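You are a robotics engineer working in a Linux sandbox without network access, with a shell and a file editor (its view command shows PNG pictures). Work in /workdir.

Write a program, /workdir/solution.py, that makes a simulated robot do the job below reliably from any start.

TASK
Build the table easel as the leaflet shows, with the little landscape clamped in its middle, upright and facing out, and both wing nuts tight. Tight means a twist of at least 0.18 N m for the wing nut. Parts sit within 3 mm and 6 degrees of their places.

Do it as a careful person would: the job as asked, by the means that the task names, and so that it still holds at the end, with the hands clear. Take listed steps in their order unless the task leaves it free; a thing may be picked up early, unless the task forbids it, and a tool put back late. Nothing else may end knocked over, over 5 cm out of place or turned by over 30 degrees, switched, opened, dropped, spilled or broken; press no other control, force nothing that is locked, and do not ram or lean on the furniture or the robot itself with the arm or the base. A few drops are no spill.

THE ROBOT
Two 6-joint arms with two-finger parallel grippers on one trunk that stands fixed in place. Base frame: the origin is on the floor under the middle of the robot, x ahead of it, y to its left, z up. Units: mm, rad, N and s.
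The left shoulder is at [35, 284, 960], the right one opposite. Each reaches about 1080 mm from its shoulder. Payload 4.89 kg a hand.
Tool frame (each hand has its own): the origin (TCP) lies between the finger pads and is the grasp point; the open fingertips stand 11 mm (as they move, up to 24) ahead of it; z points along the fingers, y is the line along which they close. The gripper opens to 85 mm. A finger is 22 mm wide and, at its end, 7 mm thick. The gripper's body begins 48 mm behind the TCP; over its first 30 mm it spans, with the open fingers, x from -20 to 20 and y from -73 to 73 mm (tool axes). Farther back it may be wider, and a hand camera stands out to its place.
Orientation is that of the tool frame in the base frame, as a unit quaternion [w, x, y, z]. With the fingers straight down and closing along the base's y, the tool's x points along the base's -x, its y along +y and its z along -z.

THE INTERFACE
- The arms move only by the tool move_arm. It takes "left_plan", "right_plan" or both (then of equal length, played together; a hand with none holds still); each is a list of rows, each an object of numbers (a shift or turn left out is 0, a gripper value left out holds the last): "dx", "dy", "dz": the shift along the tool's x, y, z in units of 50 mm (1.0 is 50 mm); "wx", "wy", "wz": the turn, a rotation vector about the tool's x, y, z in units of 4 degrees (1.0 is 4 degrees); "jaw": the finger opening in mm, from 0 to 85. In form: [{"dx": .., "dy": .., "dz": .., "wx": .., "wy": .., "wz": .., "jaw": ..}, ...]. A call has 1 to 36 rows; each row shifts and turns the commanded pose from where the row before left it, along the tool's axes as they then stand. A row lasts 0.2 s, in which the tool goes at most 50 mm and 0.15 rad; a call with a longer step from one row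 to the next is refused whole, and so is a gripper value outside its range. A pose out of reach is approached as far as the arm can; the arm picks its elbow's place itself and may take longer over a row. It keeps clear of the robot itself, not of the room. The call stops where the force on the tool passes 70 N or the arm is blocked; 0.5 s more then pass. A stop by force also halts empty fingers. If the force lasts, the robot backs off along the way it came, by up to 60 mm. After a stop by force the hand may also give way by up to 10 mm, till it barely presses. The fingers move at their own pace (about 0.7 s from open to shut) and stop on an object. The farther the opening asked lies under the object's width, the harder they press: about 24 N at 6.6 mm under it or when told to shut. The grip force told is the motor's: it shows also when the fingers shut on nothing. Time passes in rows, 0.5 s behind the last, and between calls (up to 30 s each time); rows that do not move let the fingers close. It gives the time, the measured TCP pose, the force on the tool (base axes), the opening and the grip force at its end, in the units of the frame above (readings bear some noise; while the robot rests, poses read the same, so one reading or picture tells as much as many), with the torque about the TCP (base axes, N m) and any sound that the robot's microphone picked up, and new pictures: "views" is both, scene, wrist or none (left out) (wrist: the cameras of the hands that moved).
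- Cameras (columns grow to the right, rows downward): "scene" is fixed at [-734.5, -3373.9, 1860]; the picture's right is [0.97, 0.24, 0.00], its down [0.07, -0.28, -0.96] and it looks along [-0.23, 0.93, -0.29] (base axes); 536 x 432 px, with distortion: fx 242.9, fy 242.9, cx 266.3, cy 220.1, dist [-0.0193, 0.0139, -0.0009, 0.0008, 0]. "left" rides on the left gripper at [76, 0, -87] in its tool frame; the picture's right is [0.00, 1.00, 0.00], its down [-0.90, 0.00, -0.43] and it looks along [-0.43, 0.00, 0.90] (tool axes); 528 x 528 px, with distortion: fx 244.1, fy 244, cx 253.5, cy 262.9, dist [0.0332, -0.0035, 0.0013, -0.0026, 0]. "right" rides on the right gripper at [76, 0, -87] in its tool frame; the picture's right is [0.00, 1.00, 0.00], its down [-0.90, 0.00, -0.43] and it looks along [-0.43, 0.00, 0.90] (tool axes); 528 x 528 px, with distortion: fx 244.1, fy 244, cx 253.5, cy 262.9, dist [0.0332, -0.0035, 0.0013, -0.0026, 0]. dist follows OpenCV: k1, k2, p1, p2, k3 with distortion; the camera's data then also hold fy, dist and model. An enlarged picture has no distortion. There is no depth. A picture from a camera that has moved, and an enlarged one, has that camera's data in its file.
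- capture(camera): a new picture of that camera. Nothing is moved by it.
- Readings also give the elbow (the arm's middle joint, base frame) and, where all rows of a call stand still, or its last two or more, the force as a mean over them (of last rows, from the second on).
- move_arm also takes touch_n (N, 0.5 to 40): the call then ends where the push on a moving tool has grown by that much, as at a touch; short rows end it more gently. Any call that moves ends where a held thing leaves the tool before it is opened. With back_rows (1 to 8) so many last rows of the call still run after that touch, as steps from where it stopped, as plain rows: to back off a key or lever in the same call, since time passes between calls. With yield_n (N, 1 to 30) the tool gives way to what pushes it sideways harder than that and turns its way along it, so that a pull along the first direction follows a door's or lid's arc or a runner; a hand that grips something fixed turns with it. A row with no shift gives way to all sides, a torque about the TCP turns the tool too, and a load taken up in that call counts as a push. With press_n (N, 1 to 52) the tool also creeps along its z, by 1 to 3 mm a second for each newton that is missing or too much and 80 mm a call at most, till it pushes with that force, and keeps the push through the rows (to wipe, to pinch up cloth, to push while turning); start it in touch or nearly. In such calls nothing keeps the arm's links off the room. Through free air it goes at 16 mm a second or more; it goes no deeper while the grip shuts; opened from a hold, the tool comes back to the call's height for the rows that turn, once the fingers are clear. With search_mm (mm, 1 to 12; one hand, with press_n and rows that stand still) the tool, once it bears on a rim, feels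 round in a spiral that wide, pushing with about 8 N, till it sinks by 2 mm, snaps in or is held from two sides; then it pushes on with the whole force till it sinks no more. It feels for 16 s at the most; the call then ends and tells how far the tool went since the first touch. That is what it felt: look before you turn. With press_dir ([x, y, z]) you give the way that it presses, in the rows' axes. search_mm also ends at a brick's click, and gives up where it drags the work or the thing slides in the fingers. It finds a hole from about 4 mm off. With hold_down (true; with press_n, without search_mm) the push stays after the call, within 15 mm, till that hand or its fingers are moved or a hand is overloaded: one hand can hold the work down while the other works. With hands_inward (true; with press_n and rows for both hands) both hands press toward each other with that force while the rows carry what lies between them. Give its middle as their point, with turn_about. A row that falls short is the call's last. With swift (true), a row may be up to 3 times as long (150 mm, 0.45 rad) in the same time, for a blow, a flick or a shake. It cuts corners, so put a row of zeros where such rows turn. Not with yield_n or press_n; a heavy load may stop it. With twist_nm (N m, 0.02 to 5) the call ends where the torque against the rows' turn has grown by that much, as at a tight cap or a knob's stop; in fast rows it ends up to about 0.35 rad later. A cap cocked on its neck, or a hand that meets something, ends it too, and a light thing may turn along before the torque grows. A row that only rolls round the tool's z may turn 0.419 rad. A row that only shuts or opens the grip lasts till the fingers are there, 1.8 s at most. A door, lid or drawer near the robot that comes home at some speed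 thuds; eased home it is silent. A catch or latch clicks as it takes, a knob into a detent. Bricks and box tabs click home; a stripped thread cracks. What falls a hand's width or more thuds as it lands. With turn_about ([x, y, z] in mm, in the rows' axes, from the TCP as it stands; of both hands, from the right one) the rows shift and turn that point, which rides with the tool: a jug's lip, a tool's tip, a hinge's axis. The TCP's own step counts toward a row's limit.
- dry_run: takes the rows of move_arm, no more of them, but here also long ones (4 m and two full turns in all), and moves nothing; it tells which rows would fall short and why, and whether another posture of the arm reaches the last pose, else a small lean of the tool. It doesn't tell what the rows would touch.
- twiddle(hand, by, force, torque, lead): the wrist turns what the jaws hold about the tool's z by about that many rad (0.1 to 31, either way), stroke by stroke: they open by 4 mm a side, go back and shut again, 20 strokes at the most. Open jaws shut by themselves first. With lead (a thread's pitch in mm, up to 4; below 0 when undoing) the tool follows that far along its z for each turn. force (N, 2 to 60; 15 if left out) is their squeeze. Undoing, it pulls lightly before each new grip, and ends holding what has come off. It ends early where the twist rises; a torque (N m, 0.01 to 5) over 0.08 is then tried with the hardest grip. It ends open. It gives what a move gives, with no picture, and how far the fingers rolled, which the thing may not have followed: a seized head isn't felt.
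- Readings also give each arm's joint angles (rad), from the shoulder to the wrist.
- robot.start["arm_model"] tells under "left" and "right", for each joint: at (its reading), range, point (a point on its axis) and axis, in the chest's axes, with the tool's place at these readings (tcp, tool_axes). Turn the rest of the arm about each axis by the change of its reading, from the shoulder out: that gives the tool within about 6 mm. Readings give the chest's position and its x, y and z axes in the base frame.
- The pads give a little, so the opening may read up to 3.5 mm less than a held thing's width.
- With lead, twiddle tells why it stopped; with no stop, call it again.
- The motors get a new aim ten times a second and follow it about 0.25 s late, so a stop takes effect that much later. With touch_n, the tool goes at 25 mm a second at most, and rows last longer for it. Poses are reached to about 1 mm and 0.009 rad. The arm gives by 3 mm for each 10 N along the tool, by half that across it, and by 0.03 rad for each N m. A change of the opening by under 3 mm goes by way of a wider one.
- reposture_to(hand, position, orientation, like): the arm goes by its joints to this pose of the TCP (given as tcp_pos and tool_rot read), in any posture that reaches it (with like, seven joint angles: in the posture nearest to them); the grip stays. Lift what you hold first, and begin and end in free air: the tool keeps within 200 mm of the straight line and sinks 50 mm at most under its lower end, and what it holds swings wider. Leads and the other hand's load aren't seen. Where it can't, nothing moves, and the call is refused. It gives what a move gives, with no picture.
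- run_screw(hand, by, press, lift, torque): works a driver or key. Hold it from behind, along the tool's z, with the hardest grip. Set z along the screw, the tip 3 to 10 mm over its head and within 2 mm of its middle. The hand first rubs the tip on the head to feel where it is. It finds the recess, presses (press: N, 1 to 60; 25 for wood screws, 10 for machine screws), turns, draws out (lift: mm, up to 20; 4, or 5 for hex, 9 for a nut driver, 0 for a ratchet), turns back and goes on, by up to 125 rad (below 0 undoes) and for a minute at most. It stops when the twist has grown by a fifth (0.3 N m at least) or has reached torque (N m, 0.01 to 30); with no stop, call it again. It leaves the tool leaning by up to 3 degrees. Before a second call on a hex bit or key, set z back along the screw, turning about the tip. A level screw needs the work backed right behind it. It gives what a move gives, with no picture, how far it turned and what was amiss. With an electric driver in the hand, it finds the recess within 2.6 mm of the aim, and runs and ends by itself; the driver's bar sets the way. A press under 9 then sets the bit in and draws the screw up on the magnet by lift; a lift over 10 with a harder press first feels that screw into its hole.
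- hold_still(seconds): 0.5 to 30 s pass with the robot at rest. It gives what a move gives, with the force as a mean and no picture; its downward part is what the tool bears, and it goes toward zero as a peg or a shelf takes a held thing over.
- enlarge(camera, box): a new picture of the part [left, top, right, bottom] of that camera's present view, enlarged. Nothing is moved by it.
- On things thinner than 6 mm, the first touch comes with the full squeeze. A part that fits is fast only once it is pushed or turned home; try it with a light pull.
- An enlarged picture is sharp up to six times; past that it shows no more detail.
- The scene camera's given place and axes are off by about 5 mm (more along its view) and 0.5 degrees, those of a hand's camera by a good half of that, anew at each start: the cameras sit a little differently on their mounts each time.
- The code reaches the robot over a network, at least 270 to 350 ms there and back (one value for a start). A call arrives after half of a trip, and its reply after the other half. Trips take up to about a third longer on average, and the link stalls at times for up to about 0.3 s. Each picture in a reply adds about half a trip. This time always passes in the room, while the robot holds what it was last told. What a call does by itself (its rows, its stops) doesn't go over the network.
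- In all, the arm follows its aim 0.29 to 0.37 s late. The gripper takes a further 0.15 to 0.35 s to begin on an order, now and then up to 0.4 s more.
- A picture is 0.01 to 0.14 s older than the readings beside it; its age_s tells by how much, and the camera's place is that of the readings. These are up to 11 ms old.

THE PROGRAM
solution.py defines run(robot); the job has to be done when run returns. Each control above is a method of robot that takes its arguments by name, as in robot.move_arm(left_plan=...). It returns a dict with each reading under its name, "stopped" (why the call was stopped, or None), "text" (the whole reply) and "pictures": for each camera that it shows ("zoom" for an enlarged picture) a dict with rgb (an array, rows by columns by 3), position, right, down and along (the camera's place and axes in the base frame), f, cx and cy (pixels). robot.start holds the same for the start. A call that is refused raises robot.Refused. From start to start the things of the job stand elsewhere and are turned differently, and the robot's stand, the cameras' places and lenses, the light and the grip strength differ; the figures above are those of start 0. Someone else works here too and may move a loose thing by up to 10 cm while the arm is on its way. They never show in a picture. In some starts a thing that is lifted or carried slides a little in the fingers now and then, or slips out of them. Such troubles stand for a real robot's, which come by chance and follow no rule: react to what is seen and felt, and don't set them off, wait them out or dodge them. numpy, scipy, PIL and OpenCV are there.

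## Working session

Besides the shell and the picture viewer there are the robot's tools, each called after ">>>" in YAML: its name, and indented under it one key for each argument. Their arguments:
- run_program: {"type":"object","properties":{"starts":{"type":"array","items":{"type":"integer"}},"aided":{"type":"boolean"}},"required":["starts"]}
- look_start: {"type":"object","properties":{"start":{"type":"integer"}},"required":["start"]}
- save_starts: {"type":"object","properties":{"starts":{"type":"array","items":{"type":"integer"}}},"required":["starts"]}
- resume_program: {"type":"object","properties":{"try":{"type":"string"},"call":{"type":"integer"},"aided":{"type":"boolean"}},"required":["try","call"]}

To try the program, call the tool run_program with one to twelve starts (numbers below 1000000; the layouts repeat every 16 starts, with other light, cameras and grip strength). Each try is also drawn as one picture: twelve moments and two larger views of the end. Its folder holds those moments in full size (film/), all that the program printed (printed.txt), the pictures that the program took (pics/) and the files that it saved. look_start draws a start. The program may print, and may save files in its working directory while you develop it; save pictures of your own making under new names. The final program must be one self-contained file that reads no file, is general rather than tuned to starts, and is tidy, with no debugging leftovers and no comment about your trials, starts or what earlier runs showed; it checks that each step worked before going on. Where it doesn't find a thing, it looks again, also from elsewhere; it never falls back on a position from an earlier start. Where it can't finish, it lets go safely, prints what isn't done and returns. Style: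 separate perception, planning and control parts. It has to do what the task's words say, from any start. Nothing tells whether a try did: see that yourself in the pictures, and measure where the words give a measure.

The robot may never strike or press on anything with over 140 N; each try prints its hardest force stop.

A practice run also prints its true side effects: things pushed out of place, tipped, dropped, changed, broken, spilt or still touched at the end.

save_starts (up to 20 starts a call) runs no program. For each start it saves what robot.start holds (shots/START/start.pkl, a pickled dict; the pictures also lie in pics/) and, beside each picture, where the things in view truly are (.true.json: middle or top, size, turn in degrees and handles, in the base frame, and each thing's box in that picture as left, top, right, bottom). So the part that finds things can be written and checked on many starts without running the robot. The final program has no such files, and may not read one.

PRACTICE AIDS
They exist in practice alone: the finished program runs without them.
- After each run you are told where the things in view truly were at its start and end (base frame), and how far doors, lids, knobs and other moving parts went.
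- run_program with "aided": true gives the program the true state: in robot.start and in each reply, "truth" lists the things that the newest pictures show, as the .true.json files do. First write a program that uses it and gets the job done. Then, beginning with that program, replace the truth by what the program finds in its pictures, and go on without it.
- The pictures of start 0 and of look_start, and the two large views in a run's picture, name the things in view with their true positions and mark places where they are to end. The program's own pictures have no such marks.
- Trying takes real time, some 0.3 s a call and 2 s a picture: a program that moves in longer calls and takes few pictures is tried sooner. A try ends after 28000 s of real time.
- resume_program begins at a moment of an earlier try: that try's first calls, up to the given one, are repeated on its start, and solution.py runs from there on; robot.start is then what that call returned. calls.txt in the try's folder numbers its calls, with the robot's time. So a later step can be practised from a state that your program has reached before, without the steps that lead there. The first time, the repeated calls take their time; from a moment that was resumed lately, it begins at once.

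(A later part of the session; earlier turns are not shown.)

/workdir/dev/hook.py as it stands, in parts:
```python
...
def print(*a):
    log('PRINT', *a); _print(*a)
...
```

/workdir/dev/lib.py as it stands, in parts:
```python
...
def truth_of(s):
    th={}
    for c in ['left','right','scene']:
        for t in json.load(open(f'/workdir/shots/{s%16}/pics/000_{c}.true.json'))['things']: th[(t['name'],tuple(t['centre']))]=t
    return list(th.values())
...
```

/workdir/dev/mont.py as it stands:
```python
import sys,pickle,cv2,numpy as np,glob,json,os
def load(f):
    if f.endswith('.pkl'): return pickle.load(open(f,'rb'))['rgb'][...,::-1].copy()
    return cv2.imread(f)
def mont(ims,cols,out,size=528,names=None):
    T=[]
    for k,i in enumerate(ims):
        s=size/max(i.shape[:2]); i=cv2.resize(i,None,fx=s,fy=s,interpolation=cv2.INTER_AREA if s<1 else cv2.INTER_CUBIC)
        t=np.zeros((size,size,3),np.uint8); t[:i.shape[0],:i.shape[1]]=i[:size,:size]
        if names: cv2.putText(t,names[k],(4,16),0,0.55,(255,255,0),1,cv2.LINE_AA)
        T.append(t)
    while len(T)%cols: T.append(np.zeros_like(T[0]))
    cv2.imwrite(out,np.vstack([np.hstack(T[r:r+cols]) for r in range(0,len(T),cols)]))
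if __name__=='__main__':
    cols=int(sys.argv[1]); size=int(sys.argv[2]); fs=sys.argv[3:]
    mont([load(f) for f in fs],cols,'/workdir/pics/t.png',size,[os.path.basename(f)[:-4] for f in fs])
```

View /workdir/runs/023_start14/film/10_92s.png

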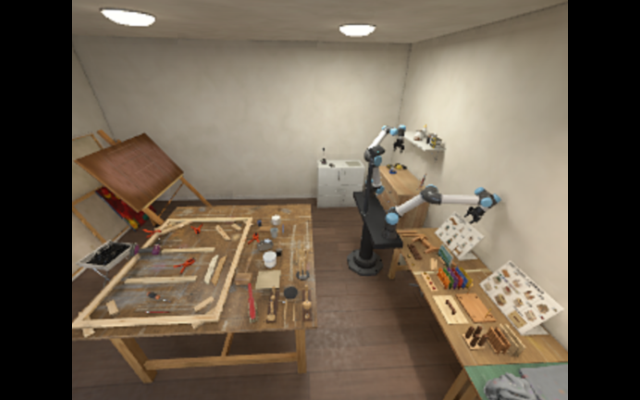

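View /workdir/runs/023_start14/film/09_84s.png

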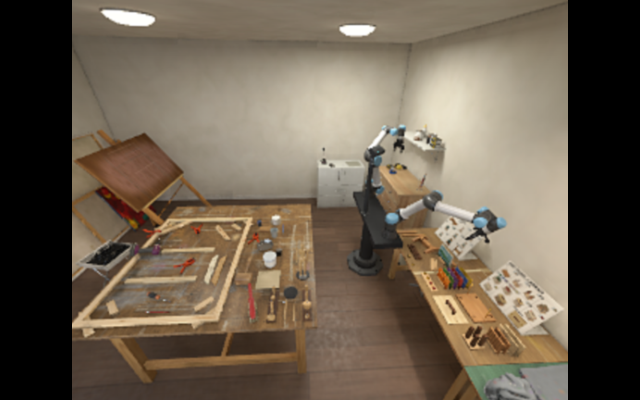

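```bash
cd /workdir && ls; ls shots | tr '\n' ' '; ls dev; sed -n 1,34p dev/lib.py; cat dev/p1.py; cat src/b_kit.py | sed -n 60,163p
```

```text
__pycache__
data
dev
lg.sh
mk.sh
pics
runs
shots
solution.py
src
start0
truth_tab.py
0 1 10 11 12 13 14 15 2 3 4 5 6 7 8 9 base.py
cfg.json
d1.py
d2.py
d3.py
d4.py
e1.py
e2.py
e3.py
e4.py
e5.py
e6.py
hook.py
kin0.py
lib.py
m2.py
m2lib.py
m3.py
m4.py
measure.py
mont.py
ortho_dbg.py
p1.py
p2.py
shapes_dev.py
smoke.py
t1.py
t2.py
x.py
import sys, glob, json, pickle, time
sys.path.insert(0,'/workdir/dev')
from mont import mont
for f in sorted(glob.glob('/workdir/src/*.py')): exec(compile(open(f).read(),f,'exec'))
np.set_printoptions(precision=2,suppress=True,linewidth=160)
def truth_of(s):
    th={}
    for c in ['left','right','scene']:
        for t in json.load(open(f'/workdir/shots/{s%16}/pics/000_{c}.true.json'))['things']: th[(t['name'],tuple(t['centre']))]=t
    return list(th.values())
def draw(shape,pose,view,blockers=(),im=None):
    im=np.asarray(view.lens['rgb'])[...,::-1].copy() if im is None else im
    e=Edges(shape,pose,view,blockers)
    if len(e.points)==0: return im
    o,s=e.match(1.5)
    for p,oo,ss in zip(e.pixels,o,s):
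        cv2.circle(im,tuple(np.rint(p*16).astype(int)),14,(0,255,0) if abs(oo)<1.8*e.slack and ss>.2 else (0,0,255),-1,cv2.LINE_AA,4)
    return im
def load_survey(s):
    d=pickle.load(open(f'/workdir/data/s{s}.pkl','rb')); st=d['start']; side=d['main']
    m=Mount(pose_from_axes(st['arm_model'][side]['tool_axes'],st[side+'_tcp_pos']),st['pictures'][side])
    return d,m,[View(p,m,85) for p in d['wide']],[View(p,m,85) for p in d['zoom']]
def load_fits(run):
    F=pickle.load(open(f'/workdir/runs/{run}/fits.pkl','rb')); cache={}
    for f in F:
        vs=[]
        for lens,given,corr,col,op in f['views']:
            if id(lens) not in cache:
                m=Mount.__new__(Mount); m.given,m.correction,m.table_colour,m.lens=given,corr,col,lens
                cache[id(lens)]=View(lens,m,op)
            vs.append(cache[id(lens)])
        f['views']=vs; f['shape']=SHAPES[f['kind']]; f['blockers']=[(SHAPES[k],p) for k,p in f['blockers']]
    return F
class FakeRobot: pass
exec(open('/workdir/dev/lib.py').read())
NAMES={'base':'easel base','upright':'easel upright','ledge':'dark easel ledge','canvas':'little landscape','clamp':'pale easel clamp','rail':'head rail','nut':'wing nut','leaflet':'leaflet'}
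cal=pickle.load(open('/workdir/data/cal.pkl','rb'))
import os
def scene_of(s):
    f=f'/workdir/data/scene{s}.pkl'
    sc=Scene(1000)
    if not os.path.exists(f):
        d,m,w,z=load_survey(s); m.correction=cal[s][0]; base=cal[s][1]; m.table_colour=table_colour(w,base[:3,3],720)
        sc.table=base[2,3]; sc.base.pose=base
        lost=sc.find([t for t in sc.things if t.kind!='holder'],w,base[:3,3],520); sc.map_clutter(w)
        print('lost',[t.kind for t in lost],'leaflet',sc.leaflet.pose[:3,3],heading(sc.leaflet.pose),'canvas',heading(sc.canvas.pose))
        pickle.dump((sc.table,[t.pose for t in sc.things],sc.clutter),open(f,'wb'))
    sc.table,poses,sc.clutter=pickle.load(open(f,'rb'))
    for t,p in zip(sc.things,poses): t.pose=p
    sc.mark_ground(); return sc
class R: pass
def rig(s,sc):
    r=R(); r.start=pickle.load(open(f'/workdir/shots/{s}/start.pkl','rb'))
    hands=[Hand(r,'left'),Hand(r,'right')]; hands[1].calibrated=True
    return [Planner(hands[0],hands[1],sc),Planner(hands[1],hands[0],sc)]
def play(s,flip=0,routes=False):
        sc=scene_of(s); pl=rig(s,sc); ch=Chooser(sc,pl); t0=time.time(); sc.face_from_leaflet()
        sc.base.pose=sc.base.pose@turn('z',flip); out=f'{s} {flip}: '; worst=999
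        for p in pl: p.hand.joints=p.PARKED; p.hand.aim=p.arm.tool(p.PARKED)
        for kind in ORDER:
            for k in range(6):
                if not any(t.seat is None for t in sc.of_kind(kind)): break
                th,c=ch.next_carry(kind)
                if c is None:
                    out+=kind[:3].upper()+' NONE | '; th.seat=sc.open_seats(kind)[0]; th.pose=sc.base.pose@th.seat; continue
                tool=th.pose@c.grip.pose; p=c.planner
                out+='%s %s %.1f t%.0f%s| '%(kind[:3],p.hand.side[0],c.cost,pose_slant(tool),' RELAY' if c.seat is None else '')
                p.hand.calibrated=True
                goal=c.goal if c.seat is None else sc.base.pose@c.seat
                for q in (p.arm.solve(tool),p.arm.solve(goal@c.grip.pose)):
                    worst=min(worst,sphere_gaps(p.arm.spheres(q)[None],p.other.arm.spheres(p.PARKED)[None])[0])
                if routes:
                    t1=time.time(); p.other.joints=p.PARKED; p.other.aim=p.other.arm.tool(p.PARKED)
                    if p.route(tool@shift(z=-STANDOFF),round(c.grip.opening)) is None: out+='NOROUTE1 '
                    p.hand.aim=raised(tool,LIFT); p.hand.joints=p.arm.solve(p.hand.aim); th.pose=None
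                    g=raised(goal,LIFT) if c.seat is None else goal@entry_stages(kind,c.seat)[0]
                    r=p.route(g@c.grip.pose,round(c.grip.width),(th.shape,inv(c.grip.pose)))
                    if r is None: out+='NOROUTE2 '
                    if time.time()-t1>6: out+='(%.0fs) '%(time.time()-t1)
                    p.hand.aim=goal@c.grip.pose@shift(z=-STANDOFF); p.hand.joints=p.arm.solve(p.hand.aim)
                sc.holder_empty|=th is sc.canvas
                th.pose,th.seat=goal,c.seat
        print(out,'other %.0f'%worst,round(time.time()-t0),flush=True)
if __name__=='__main__':
  for s in map(int,sys.argv[2:]): play(s,routes='r' in sys.argv[1],flip=180*('f' in sys.argv[1]))
    foot, neck = rectangle(0, 0, 0, 20, 13.9), rectangle(0, 0, SHOULDER - 8.2, 20, 13.9)
    top = rectangle(0, 0, SHOULDER - 0.2, 14.5, 8.7)
    shape.loop(foot, spacing=1.2)
    shape.loop(top, spacing=1.2)
    for low, middle, high in zip(foot, neck, top):
        shape.line(low, middle)
        shape.line(middle, high, spacing=1.2)
    shape.solid(np.vstack([foot, neck, top]))
    shape.rod((0, 0, SHOULDER + 1), (0, 0, STUD_TIP - 1.5), 2.85, 14)
    shape.loop(circle((0, 0, STUD_TIP - 0.3), 2.4, 12))
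    shape.solid(np.vstack([circle((0, 0, z), 2.7, 8) for z in (SHOULDER, STUD_TIP - 0.5)]))
    for side in (-1, 1):
        shape.rod((side * 10.5, 0, PIN_TOP - 3), (side * 15, 0, PIN_TOP - 3), 2.95, 5)
    return shape


def grooved_shape(length, height, groove, floor, hole_y):
    """A bar with two holes and a groove, which opens upward if its floor is the higher half's."""
    shape = Shape()
    rim, back = (height, 0.5) if floor > height / 2 else (0.5, height)
    front, rear = groove
    profile = [(-26.4, back), (-26.4, rim), (front, rim), (front, floor),
               (rear, floor), (rear, rim), (26.4, rim), (26.4, back)]
    ends = (-length / 2, length / 2)
    shape.tube(section(profile, ends[0]), section(profile, ends[1]))
    for ys, z in (((-26.4, front), rim), ((-26.4, 26.4), floor), ((rear, 26.4), rim)):
        shape.solid(box_corners(ends, ys, (back, z)))
    for side, z in itertools.product((-1, 1), (0.5, height)):
        shape.loop(rectangle(side * POST_X, hole_y, z, 21.4, 15.0), spacing=1.5)
    return shape


def rail_shape():
    shape = block_shape(149.7, 23.8, RAIL_TOP)
    for side, z in itertools.product((-1, 1), (0.3, RAIL_TOP)):
        shape.loop(circle((side * POST_X, 0, z), 4.2))
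    return shape


def nut_shape():
    shape = Shape(1.5)
    shape.solid(np.vstack([circle((0, 0, z), 7.45) for z in (0.5, 10.8)]))
    shape.rod((0, 0, 1), (0, 0, 10), 7.45, 5)
    for z, radius, count in ((0.7, 7.45, 20), (10.8, 7.2, 20), (10.8, 3.45, 12)):
        shape.loop(circle((0, 0, z), radius, count))
    wing = [(7.2, 4.2), (12.0, 5.7), (19.4, 13.0), (17.6, 18.9), (12.1, 18.9), (4.9, 10.8)]
    for side in (-1, 1):
        faces = [np.array([[side * x, y, z] for x, z in wing]) for y in (-1.6, 1.6)]
        shape.solid(np.vstack(faces))
        for face, k in itertools.product(faces, range(5)):
            shape.line(face[k], face[k + 1])
        for k in (2, 3, 4):
            shape.line(faces[0][k], faces[1][k])
    return shape


def holder_shape():
    shape = Shape()
    for side in (-1, 1):
        low, high = (rectangle(0, side * 17.5, z, 90, 17) for z in (0.5, HOLDER_TOP))
        shape.tube(low, high)
        shape.solid(np.vstack([low, high]))
    return shape


def leaflet_shape():
    shape = Shape(8.0)
    profile = [(-96, 0), (0, 265), (96, 0)]
    left, right = section(profile, -210), section(profile, 210)
    shape.solid(np.vstack([left, right]))
    shape.loop([left[0], right[0], right[1], left[1]])
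    return shape


SHAPES = {
    "base": base_shape(),
    "upright": upright_shape(),
    "ledge": grooved_shape(199.8, LEDGE_TOP, (LIP[1], -2.4), GROOVE_FLOOR, LEDGE_HOLE_Y),
    "canvas": block_shape(179.4, 15.9, CANVAS_TOP - 0.5),
    "clamp": grooved_shape(149.8, CLAMP_TOP, (-18.5, 0.3), CLAMP_GROOVE, CLAMP_HOLE_Y),
    "rail": rail_shape(),
    "nut": nut_shape(),
    "holder": holder_shape(),
    "leaflet": leaflet_shape(),
}

LEDGE_Z = MORTISE_FLOOR + PIN_TOP
CANVAS_Z = LEDGE_Z + GROOVE_FLOOR
RAIL_Z = MORTISE_FLOOR + SHOULDER
STUD_Z = MORTISE_FLOOR + STUD_TIP
SEATS = {
    "upright": [shift(side * POST_X, 0, MORTISE_FLOOR) for side in (-1, 1)],
    "ledge": [shift(0, -LEDGE_HOLE_Y, LEDGE_Z)],
    "canvas": [shift(0, CANVAS_Y, CANVAS_Z)],
    "clamp": [shift(0, -CLAMP_HOLE_Y, CANVAS_Z + CANVAS_TOP - CLAMP_GROOVE)],
    "rail": [shift(0, 0, RAIL_Z)],
    "nut": [shift(side * POST_X, 0, RAIL_Z + RAIL_TOP) for side in (-1, 1)],
}

# How each thing may rest on the table, about a point under its middle.
RESTS = {kind: [np.eye(4)] for kind in SHAPES}
RESTS["upright"] = [shift(0, SHOULDER / 2, 7) @ turn("x", 90)]
RESTS["canvas"] += [shift(z=HOLDER_FLOOR), shift(z=HOLDER_TOP)]
ONE_SIDED = ("upright", "ledge", "canvas", "clamp")
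```

```bash
cd /workdir && cat src/d_detect.py; python3 - <<'E'
import json,glob
j=json.load(open(glob.glob('/workdir/shots/14/pics/*right*.true.json')[0]))
print(j)
E
```

```text
# ======================================================================================
# Perception, part 2: finding things on the table, and calibrating a camera on them.
# ======================================================================================

def ramp(value, low, high):
    return np.clip((value - low) / (high - low), 0, 1)


def hues(view):
    """How much redder and how much bluer than the table each pixel is, as logarithms."""
    return cv2.split(view.chroma - view.mount.table_colour)


def brassy(view):
    red, blue = hues(view)
    return ramp(blue + 1.5 * np.maximum(red - 0.05, 0), -0.15, -0.5) * ramp(red, -0.3, -0.2)


def papery(view):
    red, blue = hues(view)
    return ramp(blue - red, 0.18, 0.32) * ramp(red, -0.45, -0.35) * ramp(view.lab[..., 0], 25, 40)


def painted(view):
    """The blues and greens of the landscape, which neither wood nor bare canvas has."""
    return ramp(hues(view)[0], -0.3, -0.42)


def vivid(view):
    """Colours far from the line on which those of paper and of all woods lie."""
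    red, blue = hues(view)
    along = np.clip(0.6 * red - 0.8 * blue, -0.35, 0.25)
    return ramp(np.hypot(red - 0.6 * along, blue + 0.8 * along), 0.15, 0.3)


class Ground:
    """A square grid over the table, onto which pictures are laid at a chosen height."""

    def __init__(self, centre, radius, cell=2.5):
        self.cell = cell
        steps = np.arange(-radius, radius, cell)
        self.xy = np.stack(np.meshgrid(steps, steps), axis=-1) + centre[:2]

    def level(self, z):
        return np.dstack([self.xy, np.full(self.xy.shape[:2], z)])

    def laid(self, view, z, image):
        """An image of the view as it falls on the level z, and how well each cell is seen."""
        local = apply(inv(view.pose), self.level(z))
        pixels = project(view.lens, local)
        steepness = np.maximum(view.eye[2] - z, 0) / np.linalg.norm(local, axis=2)
        return sample(image, pixels), sample(view.clear, pixels) * (local[..., 2] > 20) * steepness ** 3

    def fused(self, views, z, images, blockers=()):
        """The mean of the views' images on a level, leaving out what the blockers hide."""
        total, weights = 0.0, 0.03
        for view, image in zip(views, images):
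            values, weight = self.laid(view, z, image)
            weight = weight * (1 - self.laid(view, z, view.covered(blockers))[0])
            total, weights = total + weight * values, weights + weight
        return np.float32(total / weights)

    def edge_field(self, views, z):
        """How edge-like the views find each cell on a level: a complex number at twice the edge's angle."""
        total, weights = 0.0, 0.1
        for view in views:
            lab, weight = self.laid(view, z, view.lab)
            slope = cv2.Sobel(lab, cv2.CV_32F, 1, 0, scale=1 / 8) + 1j * cv2.Sobel(lab, cv2.CV_32F, 0, 1, scale=1 / 8)
            field = -(slope ** 2).sum(axis=2)
            total, weights = total + weight * field / (np.abs(field) + 9.0), weights + weight
        return ndimage.gaussian_filter(np.complex64(total / weights), 0.6)

    def mean_under(self, image, offsets, yaw):
        """For each cell, the image's mean over these offsets (mm) from it, turned by the yaw."""
        cells = np.rint(apply(turn("z", yaw), offsets)[:, :2] / self.cell).astype(int)
        pad, size = np.abs(cells).max(), len(image)
        padded, total = np.pad(image, pad), np.zeros_like(image)
        for column, row in cells + pad:
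            total += padded[row:row + size, column:column + size]
        return total / len(cells)

    def best_places(self, score_at, yaws, z, count):
        """The poses at the highest local maxima of a score over cells and yaws."""
        best, best_yaw = np.zeros(self.xy.shape[:2], np.float32), np.zeros(self.xy.shape[:2])
        for yaw in yaws:
            score = score_at(yaw)
            best_yaw[score > best] = yaw
            best = np.maximum(best, score)
        tops = np.argwhere((best >= ndimage.maximum_filter(best, round(60 / self.cell))) & (best > 0))
        tops = [tuple(top) for top in tops[np.argsort(-best[tuple(tops.T)])[:count]]]
        return [shift(*self.xy[top], z) @ turn("z", best_yaw[top]) for top in tops]


def table_height(views, centre):
    """The level on which two views agree best."""
    ground = Ground(centre, 350, 3.0)
    levels = np.arange(450.0, min(view.eye[2] for view in views) - 200, 4.0)
    scores = []
    for z in levels:
        (a, seen_a), (b, seen_b) = (ground.laid(view, z, view.lab) for view in views)
        a, b = (np.tanh((lab - cv2.GaussianBlur(lab, (0, 0), 2.0)) / 1.5) for lab in (a, b))
        both = cv2.erode(np.float32(np.minimum(seen_a, seen_b) > 0.2), np.ones((9, 9)))[..., None]
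        scores.append((a * b * both).sum() / math.sqrt((a * a * both).sum() * (b * b * both).sum() + 1e5))
    return levels[np.argmax(scores)]


def outline_places(shape, rest, yaws, views, ground, table, count):
    """Places on the table where the top edges of a shape, resting so, lie on edges of the views."""
    points, tangents = apply(rest, shape.points), shape.tangents @ rest[:3, :3].T
    top = points[:, 2].max()
    sides = []
    for axis in (0, 1):
        edge = points[(points[:, 2] > top - 3.0) & (np.abs(tangents[:, axis]) > 0.9)]
        edge = edge[np.unique(np.rint(edge[:, :2] / np.roll((7.0, 2.0), axis)), axis=0, return_index=True)[1]]
        sides += [(1 - 2 * axis, edge[side * edge[:, 1 - axis] > 0]) for side in (-1, 1)]
    field = ground.edge_field(views, table + top)

    def score_at(yaw):
        along = np.float32((field * np.complex64(np.exp(-2j * yaw * DEG))).real)
        return math.prod(ground.mean_under(np.maximum(sign * along, 0), edge, yaw) + 0.02 for sign, edge in sides)

    return ground.best_places(score_at, yaws, table, count)


def patch_places(image, inside, outsides, yaws, ground, table, count):
    """Places on the table where an image is high on the inside points and low on each group outside."""
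    def score_at(yaw):
        around = [ground.mean_under(image, points, yaw) for points in outsides]
        return ground.mean_under(image, inside, yaw) - np.max(around, axis=0) - 0.05

    return ground.best_places(score_at, yaws, table, count)


def nut_places(views, ground, table, count, blockers):
    image = ground.fused(views, table + 9, map(brassy, views), blockers)
    inside = np.vstack([circle((0, 0, 0), 5, 8), box_corners((-15, -12, -9, 9, 12, 15), (0,), (0,))])
    outsides = [box_corners((-4, 0, 4), (-10.5, 10.5), (0,)), circle((0, 0, 0), 28, 12)]
    return patch_places(image, inside, outsides, range(0, 180, 15), ground, table, count)


def leaflet_places(views, ground, table, count, blockers):
    image = ground.fused(views, table, map(papery, views), blockers)
    along = np.linspace(-200, 200, 21)
    front = box_corners(along, (-106,), (0,))
    outsides = [np.vstack([front[::2], box_corners((-240, -222, 222, 240), (-90, -80), (0,))]), front]
    inside = box_corners(along, (-88, -62), (0,))
    return patch_places(image, inside, outsides, range(0, 360, 3), ground, table, count)


def table_colour(views, centre, table):
    """The commonest chroma on the table around a point."""
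    laid = [Ground(centre, 200, 5.0).laid(view, table, view.chroma) for view in views]
    return np.median(np.vstack([chroma[weight > 0.05] for chroma, weight in laid]), axis=0)


def vivid_patches(views, ground, table, blockers):
    """Points of the table that large things of vivid colours stand on or hide: other people's things."""
    coloured = np.uint8(ground.fused(views, table + 20, map(vivid, views), blockers) > 0.4)
    labels, count = ndimage.label(cv2.dilate(coloured, np.ones((round(28 / ground.cell),) * 2)))
    mask = np.zeros_like(coloured)
    for label in range(1, count + 1):
        cells = np.argwhere((labels == label) & (coloured > 0))[:, ::-1]
        if len(cells) * ground.cell ** 2 > 2500:
            cv2.fillConvexPoly(mask, cv2.convexHull(np.int32(cells)), 1)
    return ground.xy[mask > 0]


def colour_share(test, pose, points, views, blockers):
    """How much of a colour the views show at these points of a thing, or None if they hardly show them."""
    total = weights = 0.0
    for view in views:
        spots = apply(pose, points)
        pixels = view.pixels(spots[view.shows(spots, blockers)])
        if len(pixels) > 2:
            breadth = np.linalg.svd(pixels - pixels.mean(axis=0), compute_uv=False).min()
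            total, weights = total + breadth * sample(test(view), pixels[None]).mean(), weights + breadth
    return total / weights if weights > 0.02 * np.linalg.norm(np.ptp(points, axis=0)) else None


def calibrate(mount, shape, pose, views, freedom, blockers=()):
    """Correct a camera's mount so that all its views show the shape at one pose. Returns that pose."""
    spread = np.r_[np.full(3, 4.0), np.full(3, 0.3 * DEG)]
    loose = freedom_in(np.eye(4), (5, 5, 5), (0.4, 0.4, 0.8))
    seen_at = [fit_pose(shape, pose, [view], loose, blockers) for view in views]
    size = 6 + freedom.shape[1]
    for reach in (2.0, 3.0, 2.5, 2.0, 1.5):
        matrix, vector = np.eye(size), np.r_[-pose_twist(mount.correction) / spread, np.zeros(size - 6)]
        for view, own in zip(views, seen_at):
            for edges in visible_edges(shape, own, [view], blockers):
                offsets, scores = edges.match(reach)
                found = edges.pixels + offsets[:, None] * edges.normals
                misses = ((found - view.pixels(apply(pose, edges.points))) * edges.normals).sum(axis=1)
                local = inv(view.pose) @ pose
                pull = edges.pull @ local[:3, :3].T
                slopes = np.c_[-np.c_[pull, np.cross(apply(local, edges.points), pull)] * spread,
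                               edges.slopes @ freedom]
                weighted = slopes.T * robust_weights(offsets, scores, edges, reach) * 0.12
                matrix, vector = matrix + weighted @ slopes, vector + weighted @ misses
        step = np.linalg.solve(matrix, vector)
        mount.correction = mount.correction @ twist_pose(step[:6] * spread)
        pose = pose @ twist_pose(freedom @ step[6:])
        seen_at = [pose] * len(views)
    return pose
{'time_s': 0.0, 'things': [{'name': 'easel base', 'centre': [425.0, -508.0, 741.0], 'size': [208.0, 180.0, 42.0], 'yaw': 104.0, 'tilt': 0, 'foot_top_z': [720.0, 762.0], 'box': [426, 297, 532, 383]}, {'name': 'easel upright', 'centre': [370.0, -347.0, 727.0], 'size': [32.0, 14.0, 267.0], 'yaw': -90.0, 'tilt': 90, 'foot_top_z': [720.0, 734.0]}, {'name': 'easel upright', 'centre': [315.0, -295.0, 727.0], 'size': [32.0, 14.0, 267.0], 'yaw': -91.0, 'tilt': 90, 'foot_top_z': [720.0, 734.0]}, {'name': 'dark easel ledge', 'centre': [262.0, -606.0, 735.0], 'size': [200.0, 53.0, 30.0], 'yaw': -90.0, 'tilt': 0, 'foot_top_z': [720.0, 750.0], 'box': [397, 226, 530, 269]}, {'name': 'little landscape', 'centre': [484.0, -735.0, 791.0], 'size': [180.0, 16.0, 130.0], 'yaw': -90.0, 'tilt': 0, 'foot_top_z': [726.0, 856.0], 'box': [308, 352, 392, 434]}, {'name': 'pale easel clamp', 'centre': [365.0, -787.0, 732.0], 'size': [150.0, 53.0, 24.0], 'yaw': -116.0, 'tilt': 0, 'foot_top_z': [720.0, 744.0], 'box': [290, 271, 389, 327]}, {'name': 'head rail', 'centre': [548.0, -734.0, 727.0], 'size': [150.0, 24.0, 14.0], 'yaw': 98.0, 'tilt': 0, 'foot_top_z': [720.0, 734.0]}, {'name': 'wing nut', 'centre': [188.0, -663.0, 729.0], 'size': [39.0, 15.0, 19.0], 'yaw': 102.0, 'tilt': 0, 'foot_top_z': [720.0, 739.0], 'box': [439, 187, 475, 200]}, {'name':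 'wing nut', 'centre': [183.0, -767.0, 729.0], 'size': [39.0, 15.0, 19.0], 'yaw': -65.0, 'tilt': 0, 'foot_top_z': [720.0, 739.0], 'box': [360, 183, 392, 199]}, {'name': 'brass thumb nut', 'centre': [239.0, -936.0, 735.0], 'size': [26.0, 26.0, 15.0], 'yaw': -90.0, 'tilt': 0, 'foot_top_z': [728.0, 743.0], 'box': [238, 223, 257, 243]}, {'name': 'orange oil study', 'centre': [336.0, -978.0, 776.0], 'size': [150.0, 4.0, 100.0], 'yaw': -90.0, 'tilt': 2, 'foot_top_z': [726.0, 826.0], 'box': [164, 285, 272, 333]}, {'name': 'brass thumb nut', 'centre': [239.0, -883.0, 735.0], 'size': [26.0, 26.0, 15.0], 'yaw': -90.0, 'tilt': 0, 'foot_top_z': [728.0, 743.0], 'box': [276, 223, 295, 243]}, {'name': 'fibre washer', 'centre': [239.0, -988.0, 739.0], 'size': [24.0, 24.0, 4.0], 'yaw': -90.0, 'tilt': 0, 'foot_top_z': [737.0, 741.0], 'box': [202, 224, 219, 242]}, {'name': 'fittings board', 'centre': [239.0, -963.0, 728.0], 'size': [200.0, 56.0, 17.0], 'yaw': -90.0, 'tilt': 0, 'foot_top_z': [720.0, 737.0], 'box': [156, 210, 300, 248]}, {'name': 'green oil study', 'centre': [372.0, -978.0, 776.0], 'size': [150.0, 4.0, 100.0], 'yaw': -90.0, 'tilt': 2, 'foot_top_z': [726.0, 826.0], 'box': [171, 331, 272, 354]}, {'name': 'fibre washer', 'centre': [239.0, -1038.0, 739.0], 'size': [24.0, 24.0, 4.0], 'yaw': -90.0, 'tilt': 0, 'foot_top_z': [737.0, 741.0], 'box': [165, 224, 183, 241]}]}
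```

```bash
cd /workdir && cat > /tmp/w.py <<'E'
exec(open('/workdir/dev/lib.py').read())
for s in range(16):
    st=pickle.load(open(f'/workdir/shots/{s}/start.pkl','rb'))
    c=(np.array(st['left_tcp_pos'])+st['right_tcp_pos'])/2
    T={t['name']:t for t in truth_of(s)}
    L=T.get('leaflet'); B=T.get('easel base')
    print(s,'hands',np.array(st['left_tcp_pos']).round(),np.array(st['right_tcp_pos']).round(),'c',c.round(),'base',B and B['centre'],'leaf',L and (L['centre'],L['yaw'],L['size']))
E
python3 /tmp/w.py; python3 dev/mont.py 3 500 runs/023_start14/pics/004_right.png runs/023_start14/pics/010_right.png runs/023_start14/pics/013_right.png runs/023_start14/pics/015_right.png runs/023_start14/pics/019_right.png runs/023_start14/pics/031_right.png
```

```text
0 hands [ 623.  181. 1069.] [ 617. -355. 1003.] c [ 620.  -87. 1036.] base [694.0, 40.0, 741.0] leaf ([886.0, 231.0, 853.0], -47.0, [420.0, 193.0, 265.0])
1 hands [ 533.  174. 1032.] [ 535. -275. 1064.] c [ 534.  -50. 1048.] base [667.0, 28.0, 741.0] leaf ([896.0, 240.0, 853.0], -39.0, [420.0, 193.0, 265.0])
2 hands [470. -63. 972.] [ 208. -915. 1077.] c [ 339. -489. 1024.] base [497.0, -467.0, 741.0] leaf None
3 hands [472. -43. 990.] [ 207. -916. 1049.] c [ 340. -480. 1020.] base [541.0, -512.0, 741.0] leaf None
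4 hands [ 530.  184. 1076.] [ 509. -235. 1035.] c [ 519.  -26. 1055.] base [745.0, 93.0, 741.0] leaf ([868.0, 288.0, 853.0], -45.0, [420.0, 193.0, 265.0])
5 hands [ 633.  151. 1038.] [ 549. -355.  970.] c [ 591. -102. 1004.] base [696.0, 44.0, 741.0] leaf ([912.0, 263.0, 853.0], -47.0, [420.0, 193.0, 265.0])
6 hands [ 547.  124. 1056.] [ 637. -321.  992.] c [ 592.  -98. 1024.] base [700.0, 43.0, 741.0] leaf None
7 hands [ 582.  200. 1007.] [ 708. -313.  973.] c [645. -56. 990.] base [684.0, 38.0, 741.0] leaf None
8 hands [ 560.  -12. 1015.] [ 208. -913. 1049.] c [ 384. -462. 1032.] base [524.0, -506.0, 741.0] leaf None
9 hands [ 543.  139. 1035.] [ 600. -255.  984.] c [ 572.  -58. 1009.] base [682.0, 34.0, 741.0] leaf ([874.0, 175.0, 853.0], -45.0, [420.0, 193.0, 265.0])
10 hands [ 655.  251. 1060.] [ 590. -244. 1057.] c [ 622.    4. 1059.] base [691.0, 38.0, 741.0] leaf ([904.0, 210.0, 853.0], -42.0, [420.0, 193.0, 265.0])
11 hands [ 559.  -40. 1072.] [ 207. -916. 1068.] c [ 383. -478. 1070.] base [449.0, -446.0, 741.0] leaf None
12 hands [609. 228. 991.] [ 569. -255.  972.] c [589. -13. 982.] base [687.0, 57.0, 741.0] leaf ([914.0, 223.0, 853.0], -47.0, [420.0, 193.0, 265.0])
13 hands [ 605.  243. 1053.] [ 617. -344.  981.] c [ 611.  -50. 1017.] base [707.0, 46.0, 741.0] leaf ([875.0, 243.0, 853.0], -40.0, [420.0, 193.0, 265.0])
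14 hands [468. -76. 994.] [ 207. -923.  980.] c [ 338. -500.  987.] base [425.0, -508.0, 741.0] leaf None
15 hands [560. -30. 980.] [ 207. -924. 1046.] c [ 383. -477. 1013.] base [476.0, -500.0, 741.0] leaf None
```

View /workdir/pics/t.png

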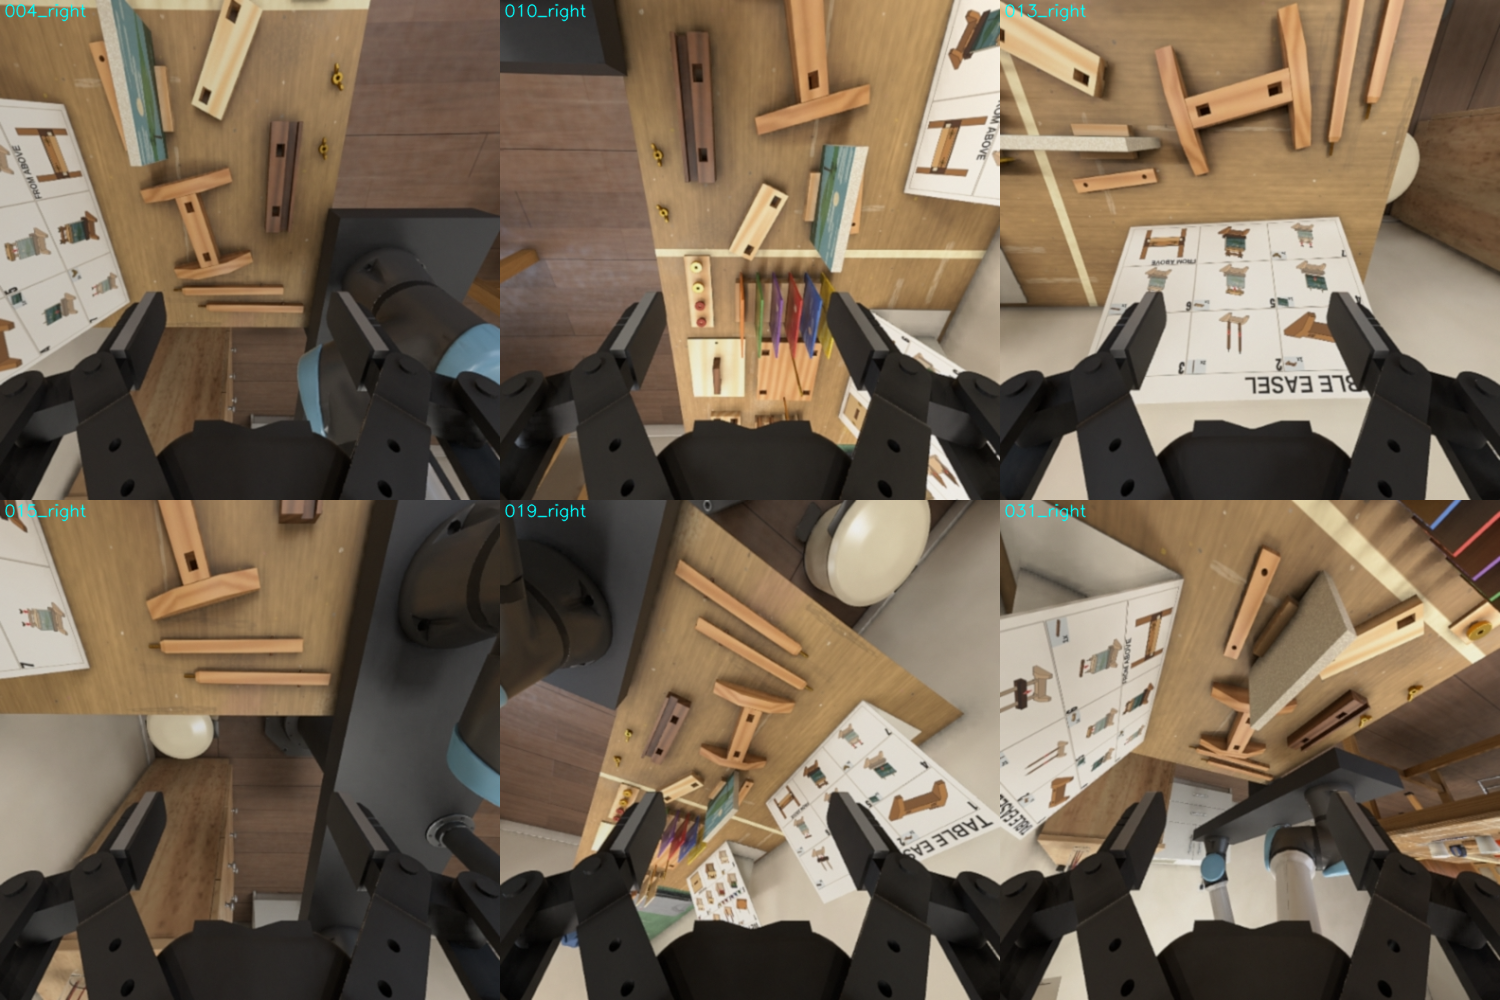

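```bash
cd /workdir && cat src/c_vision.py; ls runs | tr '\n' ' '
```

```text
# ======================================================================================
# Perception, part 1: pictures, and fitting a shape's edges to them.
# ======================================================================================

def fingertip_reach(opening):
    """How far the fingertips stand ahead of the TCP; they swing forward as they shut."""
    swing = math.asin(opening / 114.3 - 0.087)
    return 11.0 + 53.5 * (math.cos(swing) - math.cos(41 * DEG))


def gripper_shape(opening):
    """What of the gripper can come between its own camera and the work, in the tool frame."""
    shape = Shape()
    tip, pad = fingertip_reach(opening), opening / 2
    shape.solid(box_corners((-20, 20), (-36, 36), (-100, -48)))
    for side in (-1, 1):
        shape.solid(np.vstack([box_corners((-11, 11), (side * pad, side * (pad + 7)), (tip,)),
                               box_corners((-11, 11), (side * pad, side * (pad + 14)), (tip - 8, tip - 38))]))
        shape.solid(np.vstack([box_corners((-19, 19), (side * pad, side * (pad + 30)), (tip - 36,)),
                               box_corners((-19, 19), (side * 6, side * 72), (-80,))]))
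    return shape


class Mount:
    """Where a hand's camera sits: as the robot gives it, and the correction found for it."""

    def __init__(self, tool, picture):
        self.given = inv(tool) @ self.given_pose(picture)
        self.correction = np.eye(4)
        self.lens = picture
        self.table_colour = None

    @staticmethod
    def given_pose(picture):
        return pose_from_axes([picture["right"], picture["down"], picture["along"]], picture["position"])

    @property
    def camera(self):
        return self.given @ self.correction


def project(lens, local):
    """Pixels of points given in the camera's frame."""
    depth = np.maximum(local[..., 2], 1.0)
    x, y = local[..., 0] / depth, local[..., 1] / depth
    if "dist" in lens:
        k1, k2, p1, p2, k3 = lens["dist"]
        r2 = np.minimum(x * x + y * y, 4.0)
        gain = 1 + r2 * (k1 + r2 * (k2 + r2 * k3))
        x, y = (x * gain + 2 * p1 * x * y + p2 * (r2 + 2 * x * x),
                y * gain + p1 * (r2 + 2 * y * y) + 2 * p2 * x * y)
    return np.stack([lens["f"] * x + lens["cx"], lens.get("fy", lens["f"]) * y + lens["cy"]], axis=-1)


def sample(image, pixels):
    pixels = pixels.astype(np.float32)
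    return cv2.remap(image, pixels[..., 0], pixels[..., 1], cv2.INTER_LINEAR, borderMode=cv2.BORDER_REPLICATE)


class View:
    """A hand camera's picture, with its place and its colour gradients."""

    def __init__(self, picture, mount, opening):
        self.lens, self.mount = picture, mount
        self.tool = Mount.given_pose(picture) @ inv(mount.given)
        self.gripper = gripper_shape(opening)
        self.lab = cv2.cvtColor(np.asarray(picture["rgb"], np.float32) / 255, cv2.COLOR_RGB2LAB)
        smooth = cv2.GaussianBlur(self.lab, (0, 0), 0.8)
        self.gx = cv2.Sobel(smooth, cv2.CV_32F, 1, 0, scale=1 / 8)
        self.gy = cv2.Sobel(smooth, cv2.CV_32F, 0, 1, scale=1 / 8)

    @property
    def pose(self):
        return self.tool @ self.mount.camera

    @property
    def eye(self):
        return self.pose[:3, 3]

    def chroma(self):
        logs = np.log(cv2.GaussianBlur(np.float32(self.lens["rgb"]), (0, 0), 0.6) + 8)
        return logs[..., ::2] - logs[..., 1:2]

    def clear(self):
        """A mask of the pixels that the gripper leaves free."""
        mask = np.pad(1 - self.covered([(self.gripper, self.tool)])[1:-1, 1:-1], 1)
        return cv2.erode(mask, np.ones((7, 7)))

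    def covered(self, blockers):
        """A mask of the pixels that show these (shape, pose) pairs."""
        mask = np.zeros(self.lab.shape[:2], np.float32)
        for shape, pose in blockers:
            for solid in shape.solids:
                corners = np.clip(self.pixels(apply(pose, solid.corners)), -2e4, 2e4)
                cv2.fillConvexPoly(mask, cv2.convexHull(np.rint(corners).astype(np.int32)), 1)
        return mask

    def pixels(self, points):
        return project(self.lens, apply(inv(self.pose), points))

    def shows(self, points, blockers=()):
        """Which points lie in the picture, clear of the gripper and of the (shape, pose) blockers."""
        local = apply(inv(self.pose), points)
        pixels = project(self.lens, local)
        height, width = self.lab.shape[:2]
        seen = (local[:, 2] > 20) & (pixels > 4).all(axis=1) & (pixels < (width - 5, height - 5)).all(axis=1)
        for shape, pose, margin in [(self.gripper, self.tool, 1.0)] + [(s, p, -0.3) for s, p in blockers]:
            back = inv(pose)
            seen[seen] = ~shape.hides(apply(back, points[seen]), apply(back, self.eye), margin)
        return seen


class Edges:
    """A shape's visible edge points in one view, and how edge-like the picture is across each."""

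    CONTRAST = 1.5
    BEVEL = 0.3    # mm by which an edge may seem to lie off, however close the view

    def __init__(self, shape, pose, view, blockers=()):
        self.view = view
        points, tangents, weights = shape.outline(apply(inv(pose), view.eye))
        seen = view.shows(apply(pose, points), blockers)
        points, tangents, weights = points[seen], tangents[seen], weights[seen]
        pixels = view.pixels(apply(pose, points))
        along = view.pixels(apply(pose, points + 0.1 * tangents)) - pixels
        self.points, self.pixels = points, pixels
        self.normals = unit(along)[:, ::-1] * (1, -1)
        self.weights = weights * self.distinct(tangents)
        steps = [view.pixels(apply(pose, points + 0.1 * axis)) - pixels for axis in np.eye(3)]
        self.pull = np.stack([(step * self.normals).sum(axis=1) / 0.1 for step in steps], axis=1)
        self.slopes = np.c_[self.pull, np.cross(points, self.pull)]
        scale = np.median(np.linalg.norm(self.pull, axis=1)) if len(points) else 0.0
        self.slack = max(1.0, self.BEVEL * scale)
        self.trust = 1 / (1 + 4 * (self.BEVEL * scale) ** 2)

    def distinct(self, tangents):
        """Less weight for edges that nearly fall together in the picture, as they blur each other."""
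        weights = np.ones(len(self.points))
        if len(weights) > 1:
            a, b = cKDTree(self.pixels).query_pairs(9, output_type="ndarray").T
            across = np.abs(((self.pixels[a] - self.pixels[b]) * self.normals[a]).sum(axis=1))
            apart = np.linalg.norm(np.cross(self.points[a] - self.points[b], tangents[a]), axis=1)
            close = (np.abs((self.normals[a] * self.normals[b]).sum(axis=1)) > 0.95) & (across < 3) & (apart > 1.2)
            weights[a[close]] = weights[b[close]] = 0.3
        return weights

    def strength(self, reach):
        """Gradient across the edge, less that along it, from -reach to reach pixels off each point."""
        offsets = np.arange(-reach, reach + 1)
        spots = self.pixels[:, None] + offsets[:, None] * self.normals[:, None]
        tangent = (self.normals[:, ::-1] * (1, -1))[:, None]
        gx, gy = (sum(sample(g, spots + k * tangent) for k in (-1.5, 0, 1.5)) / 3
                  for g in (self.view.gx, self.view.gy))
        nx, ny = self.normals[:, 0, None, None], self.normals[:, 1, None, None]
        across = np.linalg.norm(gx * nx + gy * ny, axis=2)
        return np.maximum(across - np.linalg.norm(gy * nx - gx * ny, axis=2), 0)

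    def peaks(self, reach):
        """Offsets (pixels) and scores (0 to 1) of the sharp edges across each point."""
        strength = self.strength(reach + 3)
        far_before, before, middle, after, far_after = (
            strength[:, 3 + k:strength.shape[1] - 3 + k] for k in (-3, -1, 0, 1, 3))
        height = np.maximum(middle - 0.8 * np.minimum(far_before, far_after), 0)
        scores = np.where((middle >= before) & (middle > after), height / (height + self.CONTRAST), 0)
        fine = 0.5 * (before - after) / np.minimum(before + after - 2 * middle, -1e-6)
        return np.arange(-reach, reach + 1) + np.clip(fine, -0.5, 0.5), scores

    def match(self, spread):
        """For each point the offset of the likeliest edge within about the spread, and its score."""
        spread *= self.slack
        offsets, scores = self.peaks(math.ceil(2 * spread))
        best = (scores * np.exp(-0.5 * (offsets / spread) ** 2)).argmax(axis=1)
        rows = np.arange(len(best))
        return offsets[rows, best], scores[rows, best]


def visible_edges(shape, pose, views, blockers):
    edges = [Edges(shape, pose, view, blockers) for view in views]
    return [e for e in edges if len(e.points)]


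def search_pose(shape, pose, views, freedom, blockers):
    """Coarse step: of many poses drawn from the freedom, the one with most edges under the outline."""
    random = np.random.default_rng(0)
    tables = []
    for edges in visible_edges(shape, pose, views, blockers):
        slopes = edges.slopes @ freedom
        spread = np.linalg.norm(slopes, axis=1)
        reach = int(np.clip(3 * np.percentile(spread, 80), 4, 120))
        tables.append((slopes, edges.peaks(reach)[1], edges.weights, reach, np.median(spread)))
    best = np.zeros((1, freedom.shape[1]))
    for scatter in (1.2, 0.4, 0.15):
        draws = np.repeat(best, 2400 // len(best), axis=0)
        draws = np.vstack([best, draws + scatter * random.normal(size=draws.shape)])
        total = np.zeros(len(draws))
        for slopes, scores, weights, reach, spread in tables:
            width = max(1.0, 0.15 * scatter * spread)
            bump = -0.3 * (np.arange(-math.ceil(2 * width), math.ceil(2 * width) + 1) / width) ** 2
            wide = np.maximum(ndimage.grey_dilation(scores, structure=0.5 * bump[None]), 0)
            columns = np.clip(np.rint(draws @ slopes.T).astype(int) + reach, 0, 2 * reach)
            total += wide[np.arange(len(wide)), columns] @ weights
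        total *= 1 - 0.006 * (draws ** 2).sum(axis=1)
        best = draws[np.argsort(-total)[:24]]
    return best[0]


def robust_weights(offsets, scores, edges, spread):
    return edges.trust * edges.weights * scores ** 2 / (1 + (2 * offsets / spread / edges.slack) ** 2) ** 2


def fit_pose(shape, guess, views, freedom, blockers=(), search=True):
    """The pose near the guess at which the shape's edges lie on those of the pictures.

    The columns of freedom are the twists (in the shape's frame) by which the guess may be off.
    """
    amount = search_pose(shape, guess, views, freedom, blockers) if search else np.zeros(freedom.shape[1])
    for spread in (4.0, 3.0, 2.0, 1.5, 1.2):
        matrix, vector = np.eye(len(amount)), -amount
        for edges in visible_edges(shape, guess @ twist_pose(freedom @ amount), views, blockers):
            offsets, scores = edges.match(spread)
            slopes = edges.slopes @ freedom
            weighted = slopes.T * robust_weights(offsets, scores, edges, spread)
            matrix, vector = matrix + weighted @ slopes, vector + weighted @ offsets
        amount = amount + np.linalg.solve(matrix, vector)
    return guess @ twist_pose(freedom @ amount)


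def agreement(shape, pose, views, blockers=()):
    """The share of the outline that lies on an edge, in the direction where it is least."""
    total, found = 1e-3 * np.eye(2), np.zeros((2, 2))
    for edges in visible_edges(shape, pose, views, blockers):
        offsets, scores = edges.match(1.5)
        hit = np.clip(scores / 0.3, 0, 1) * (np.abs(offsets) < 1.8 * edges.slack)
        total = total + (edges.normals.T * edges.weights) @ edges.normals
        found = found + (edges.normals.T * edges.weights * hit) @ edges.normals
    return np.linalg.eigvals(np.linalg.solve(total + 2 * np.eye(2), found)).real.min()


def freedom_in(frame, shifts, turns):
    """Freedom for fit_pose: shifts (mm) and turns (degrees) along the axes of a frame on the shape."""
    axes, origin = frame[:3, :3].T, frame[:3, 3]
    columns = [np.r_[axis, 0, 0, 0] * size for axis, size in zip(axes, shifts) if size]
    columns += [np.r_[np.cross(origin, axis), axis] * size * DEG for axis, size in zip(axes, turns) if size]
    return np.array(columns).T
002_start1 003_start0 004_start0 005_start0 006_start0 007_start1 007_start2 008_start0 008_start10 008_start11 008_start12 008_start13 008_start3 008_start4 008_start5 008_start6 008_start7 008_start8 008_start9 009_start0 010_start0 011_start0 012_start0 013_start0 014_start0 015_start0 016_start0 017_start0 017_start1 017_start2 017_start4 018_start2 019_start2 020_start0 020_start11 020_start5 020_start8 021_start1 021_start12 021_start5 021_start8 022_start12 022_start14 022_start15 022_start2 023_start12 023_start14 023_start15 023_start2 
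```

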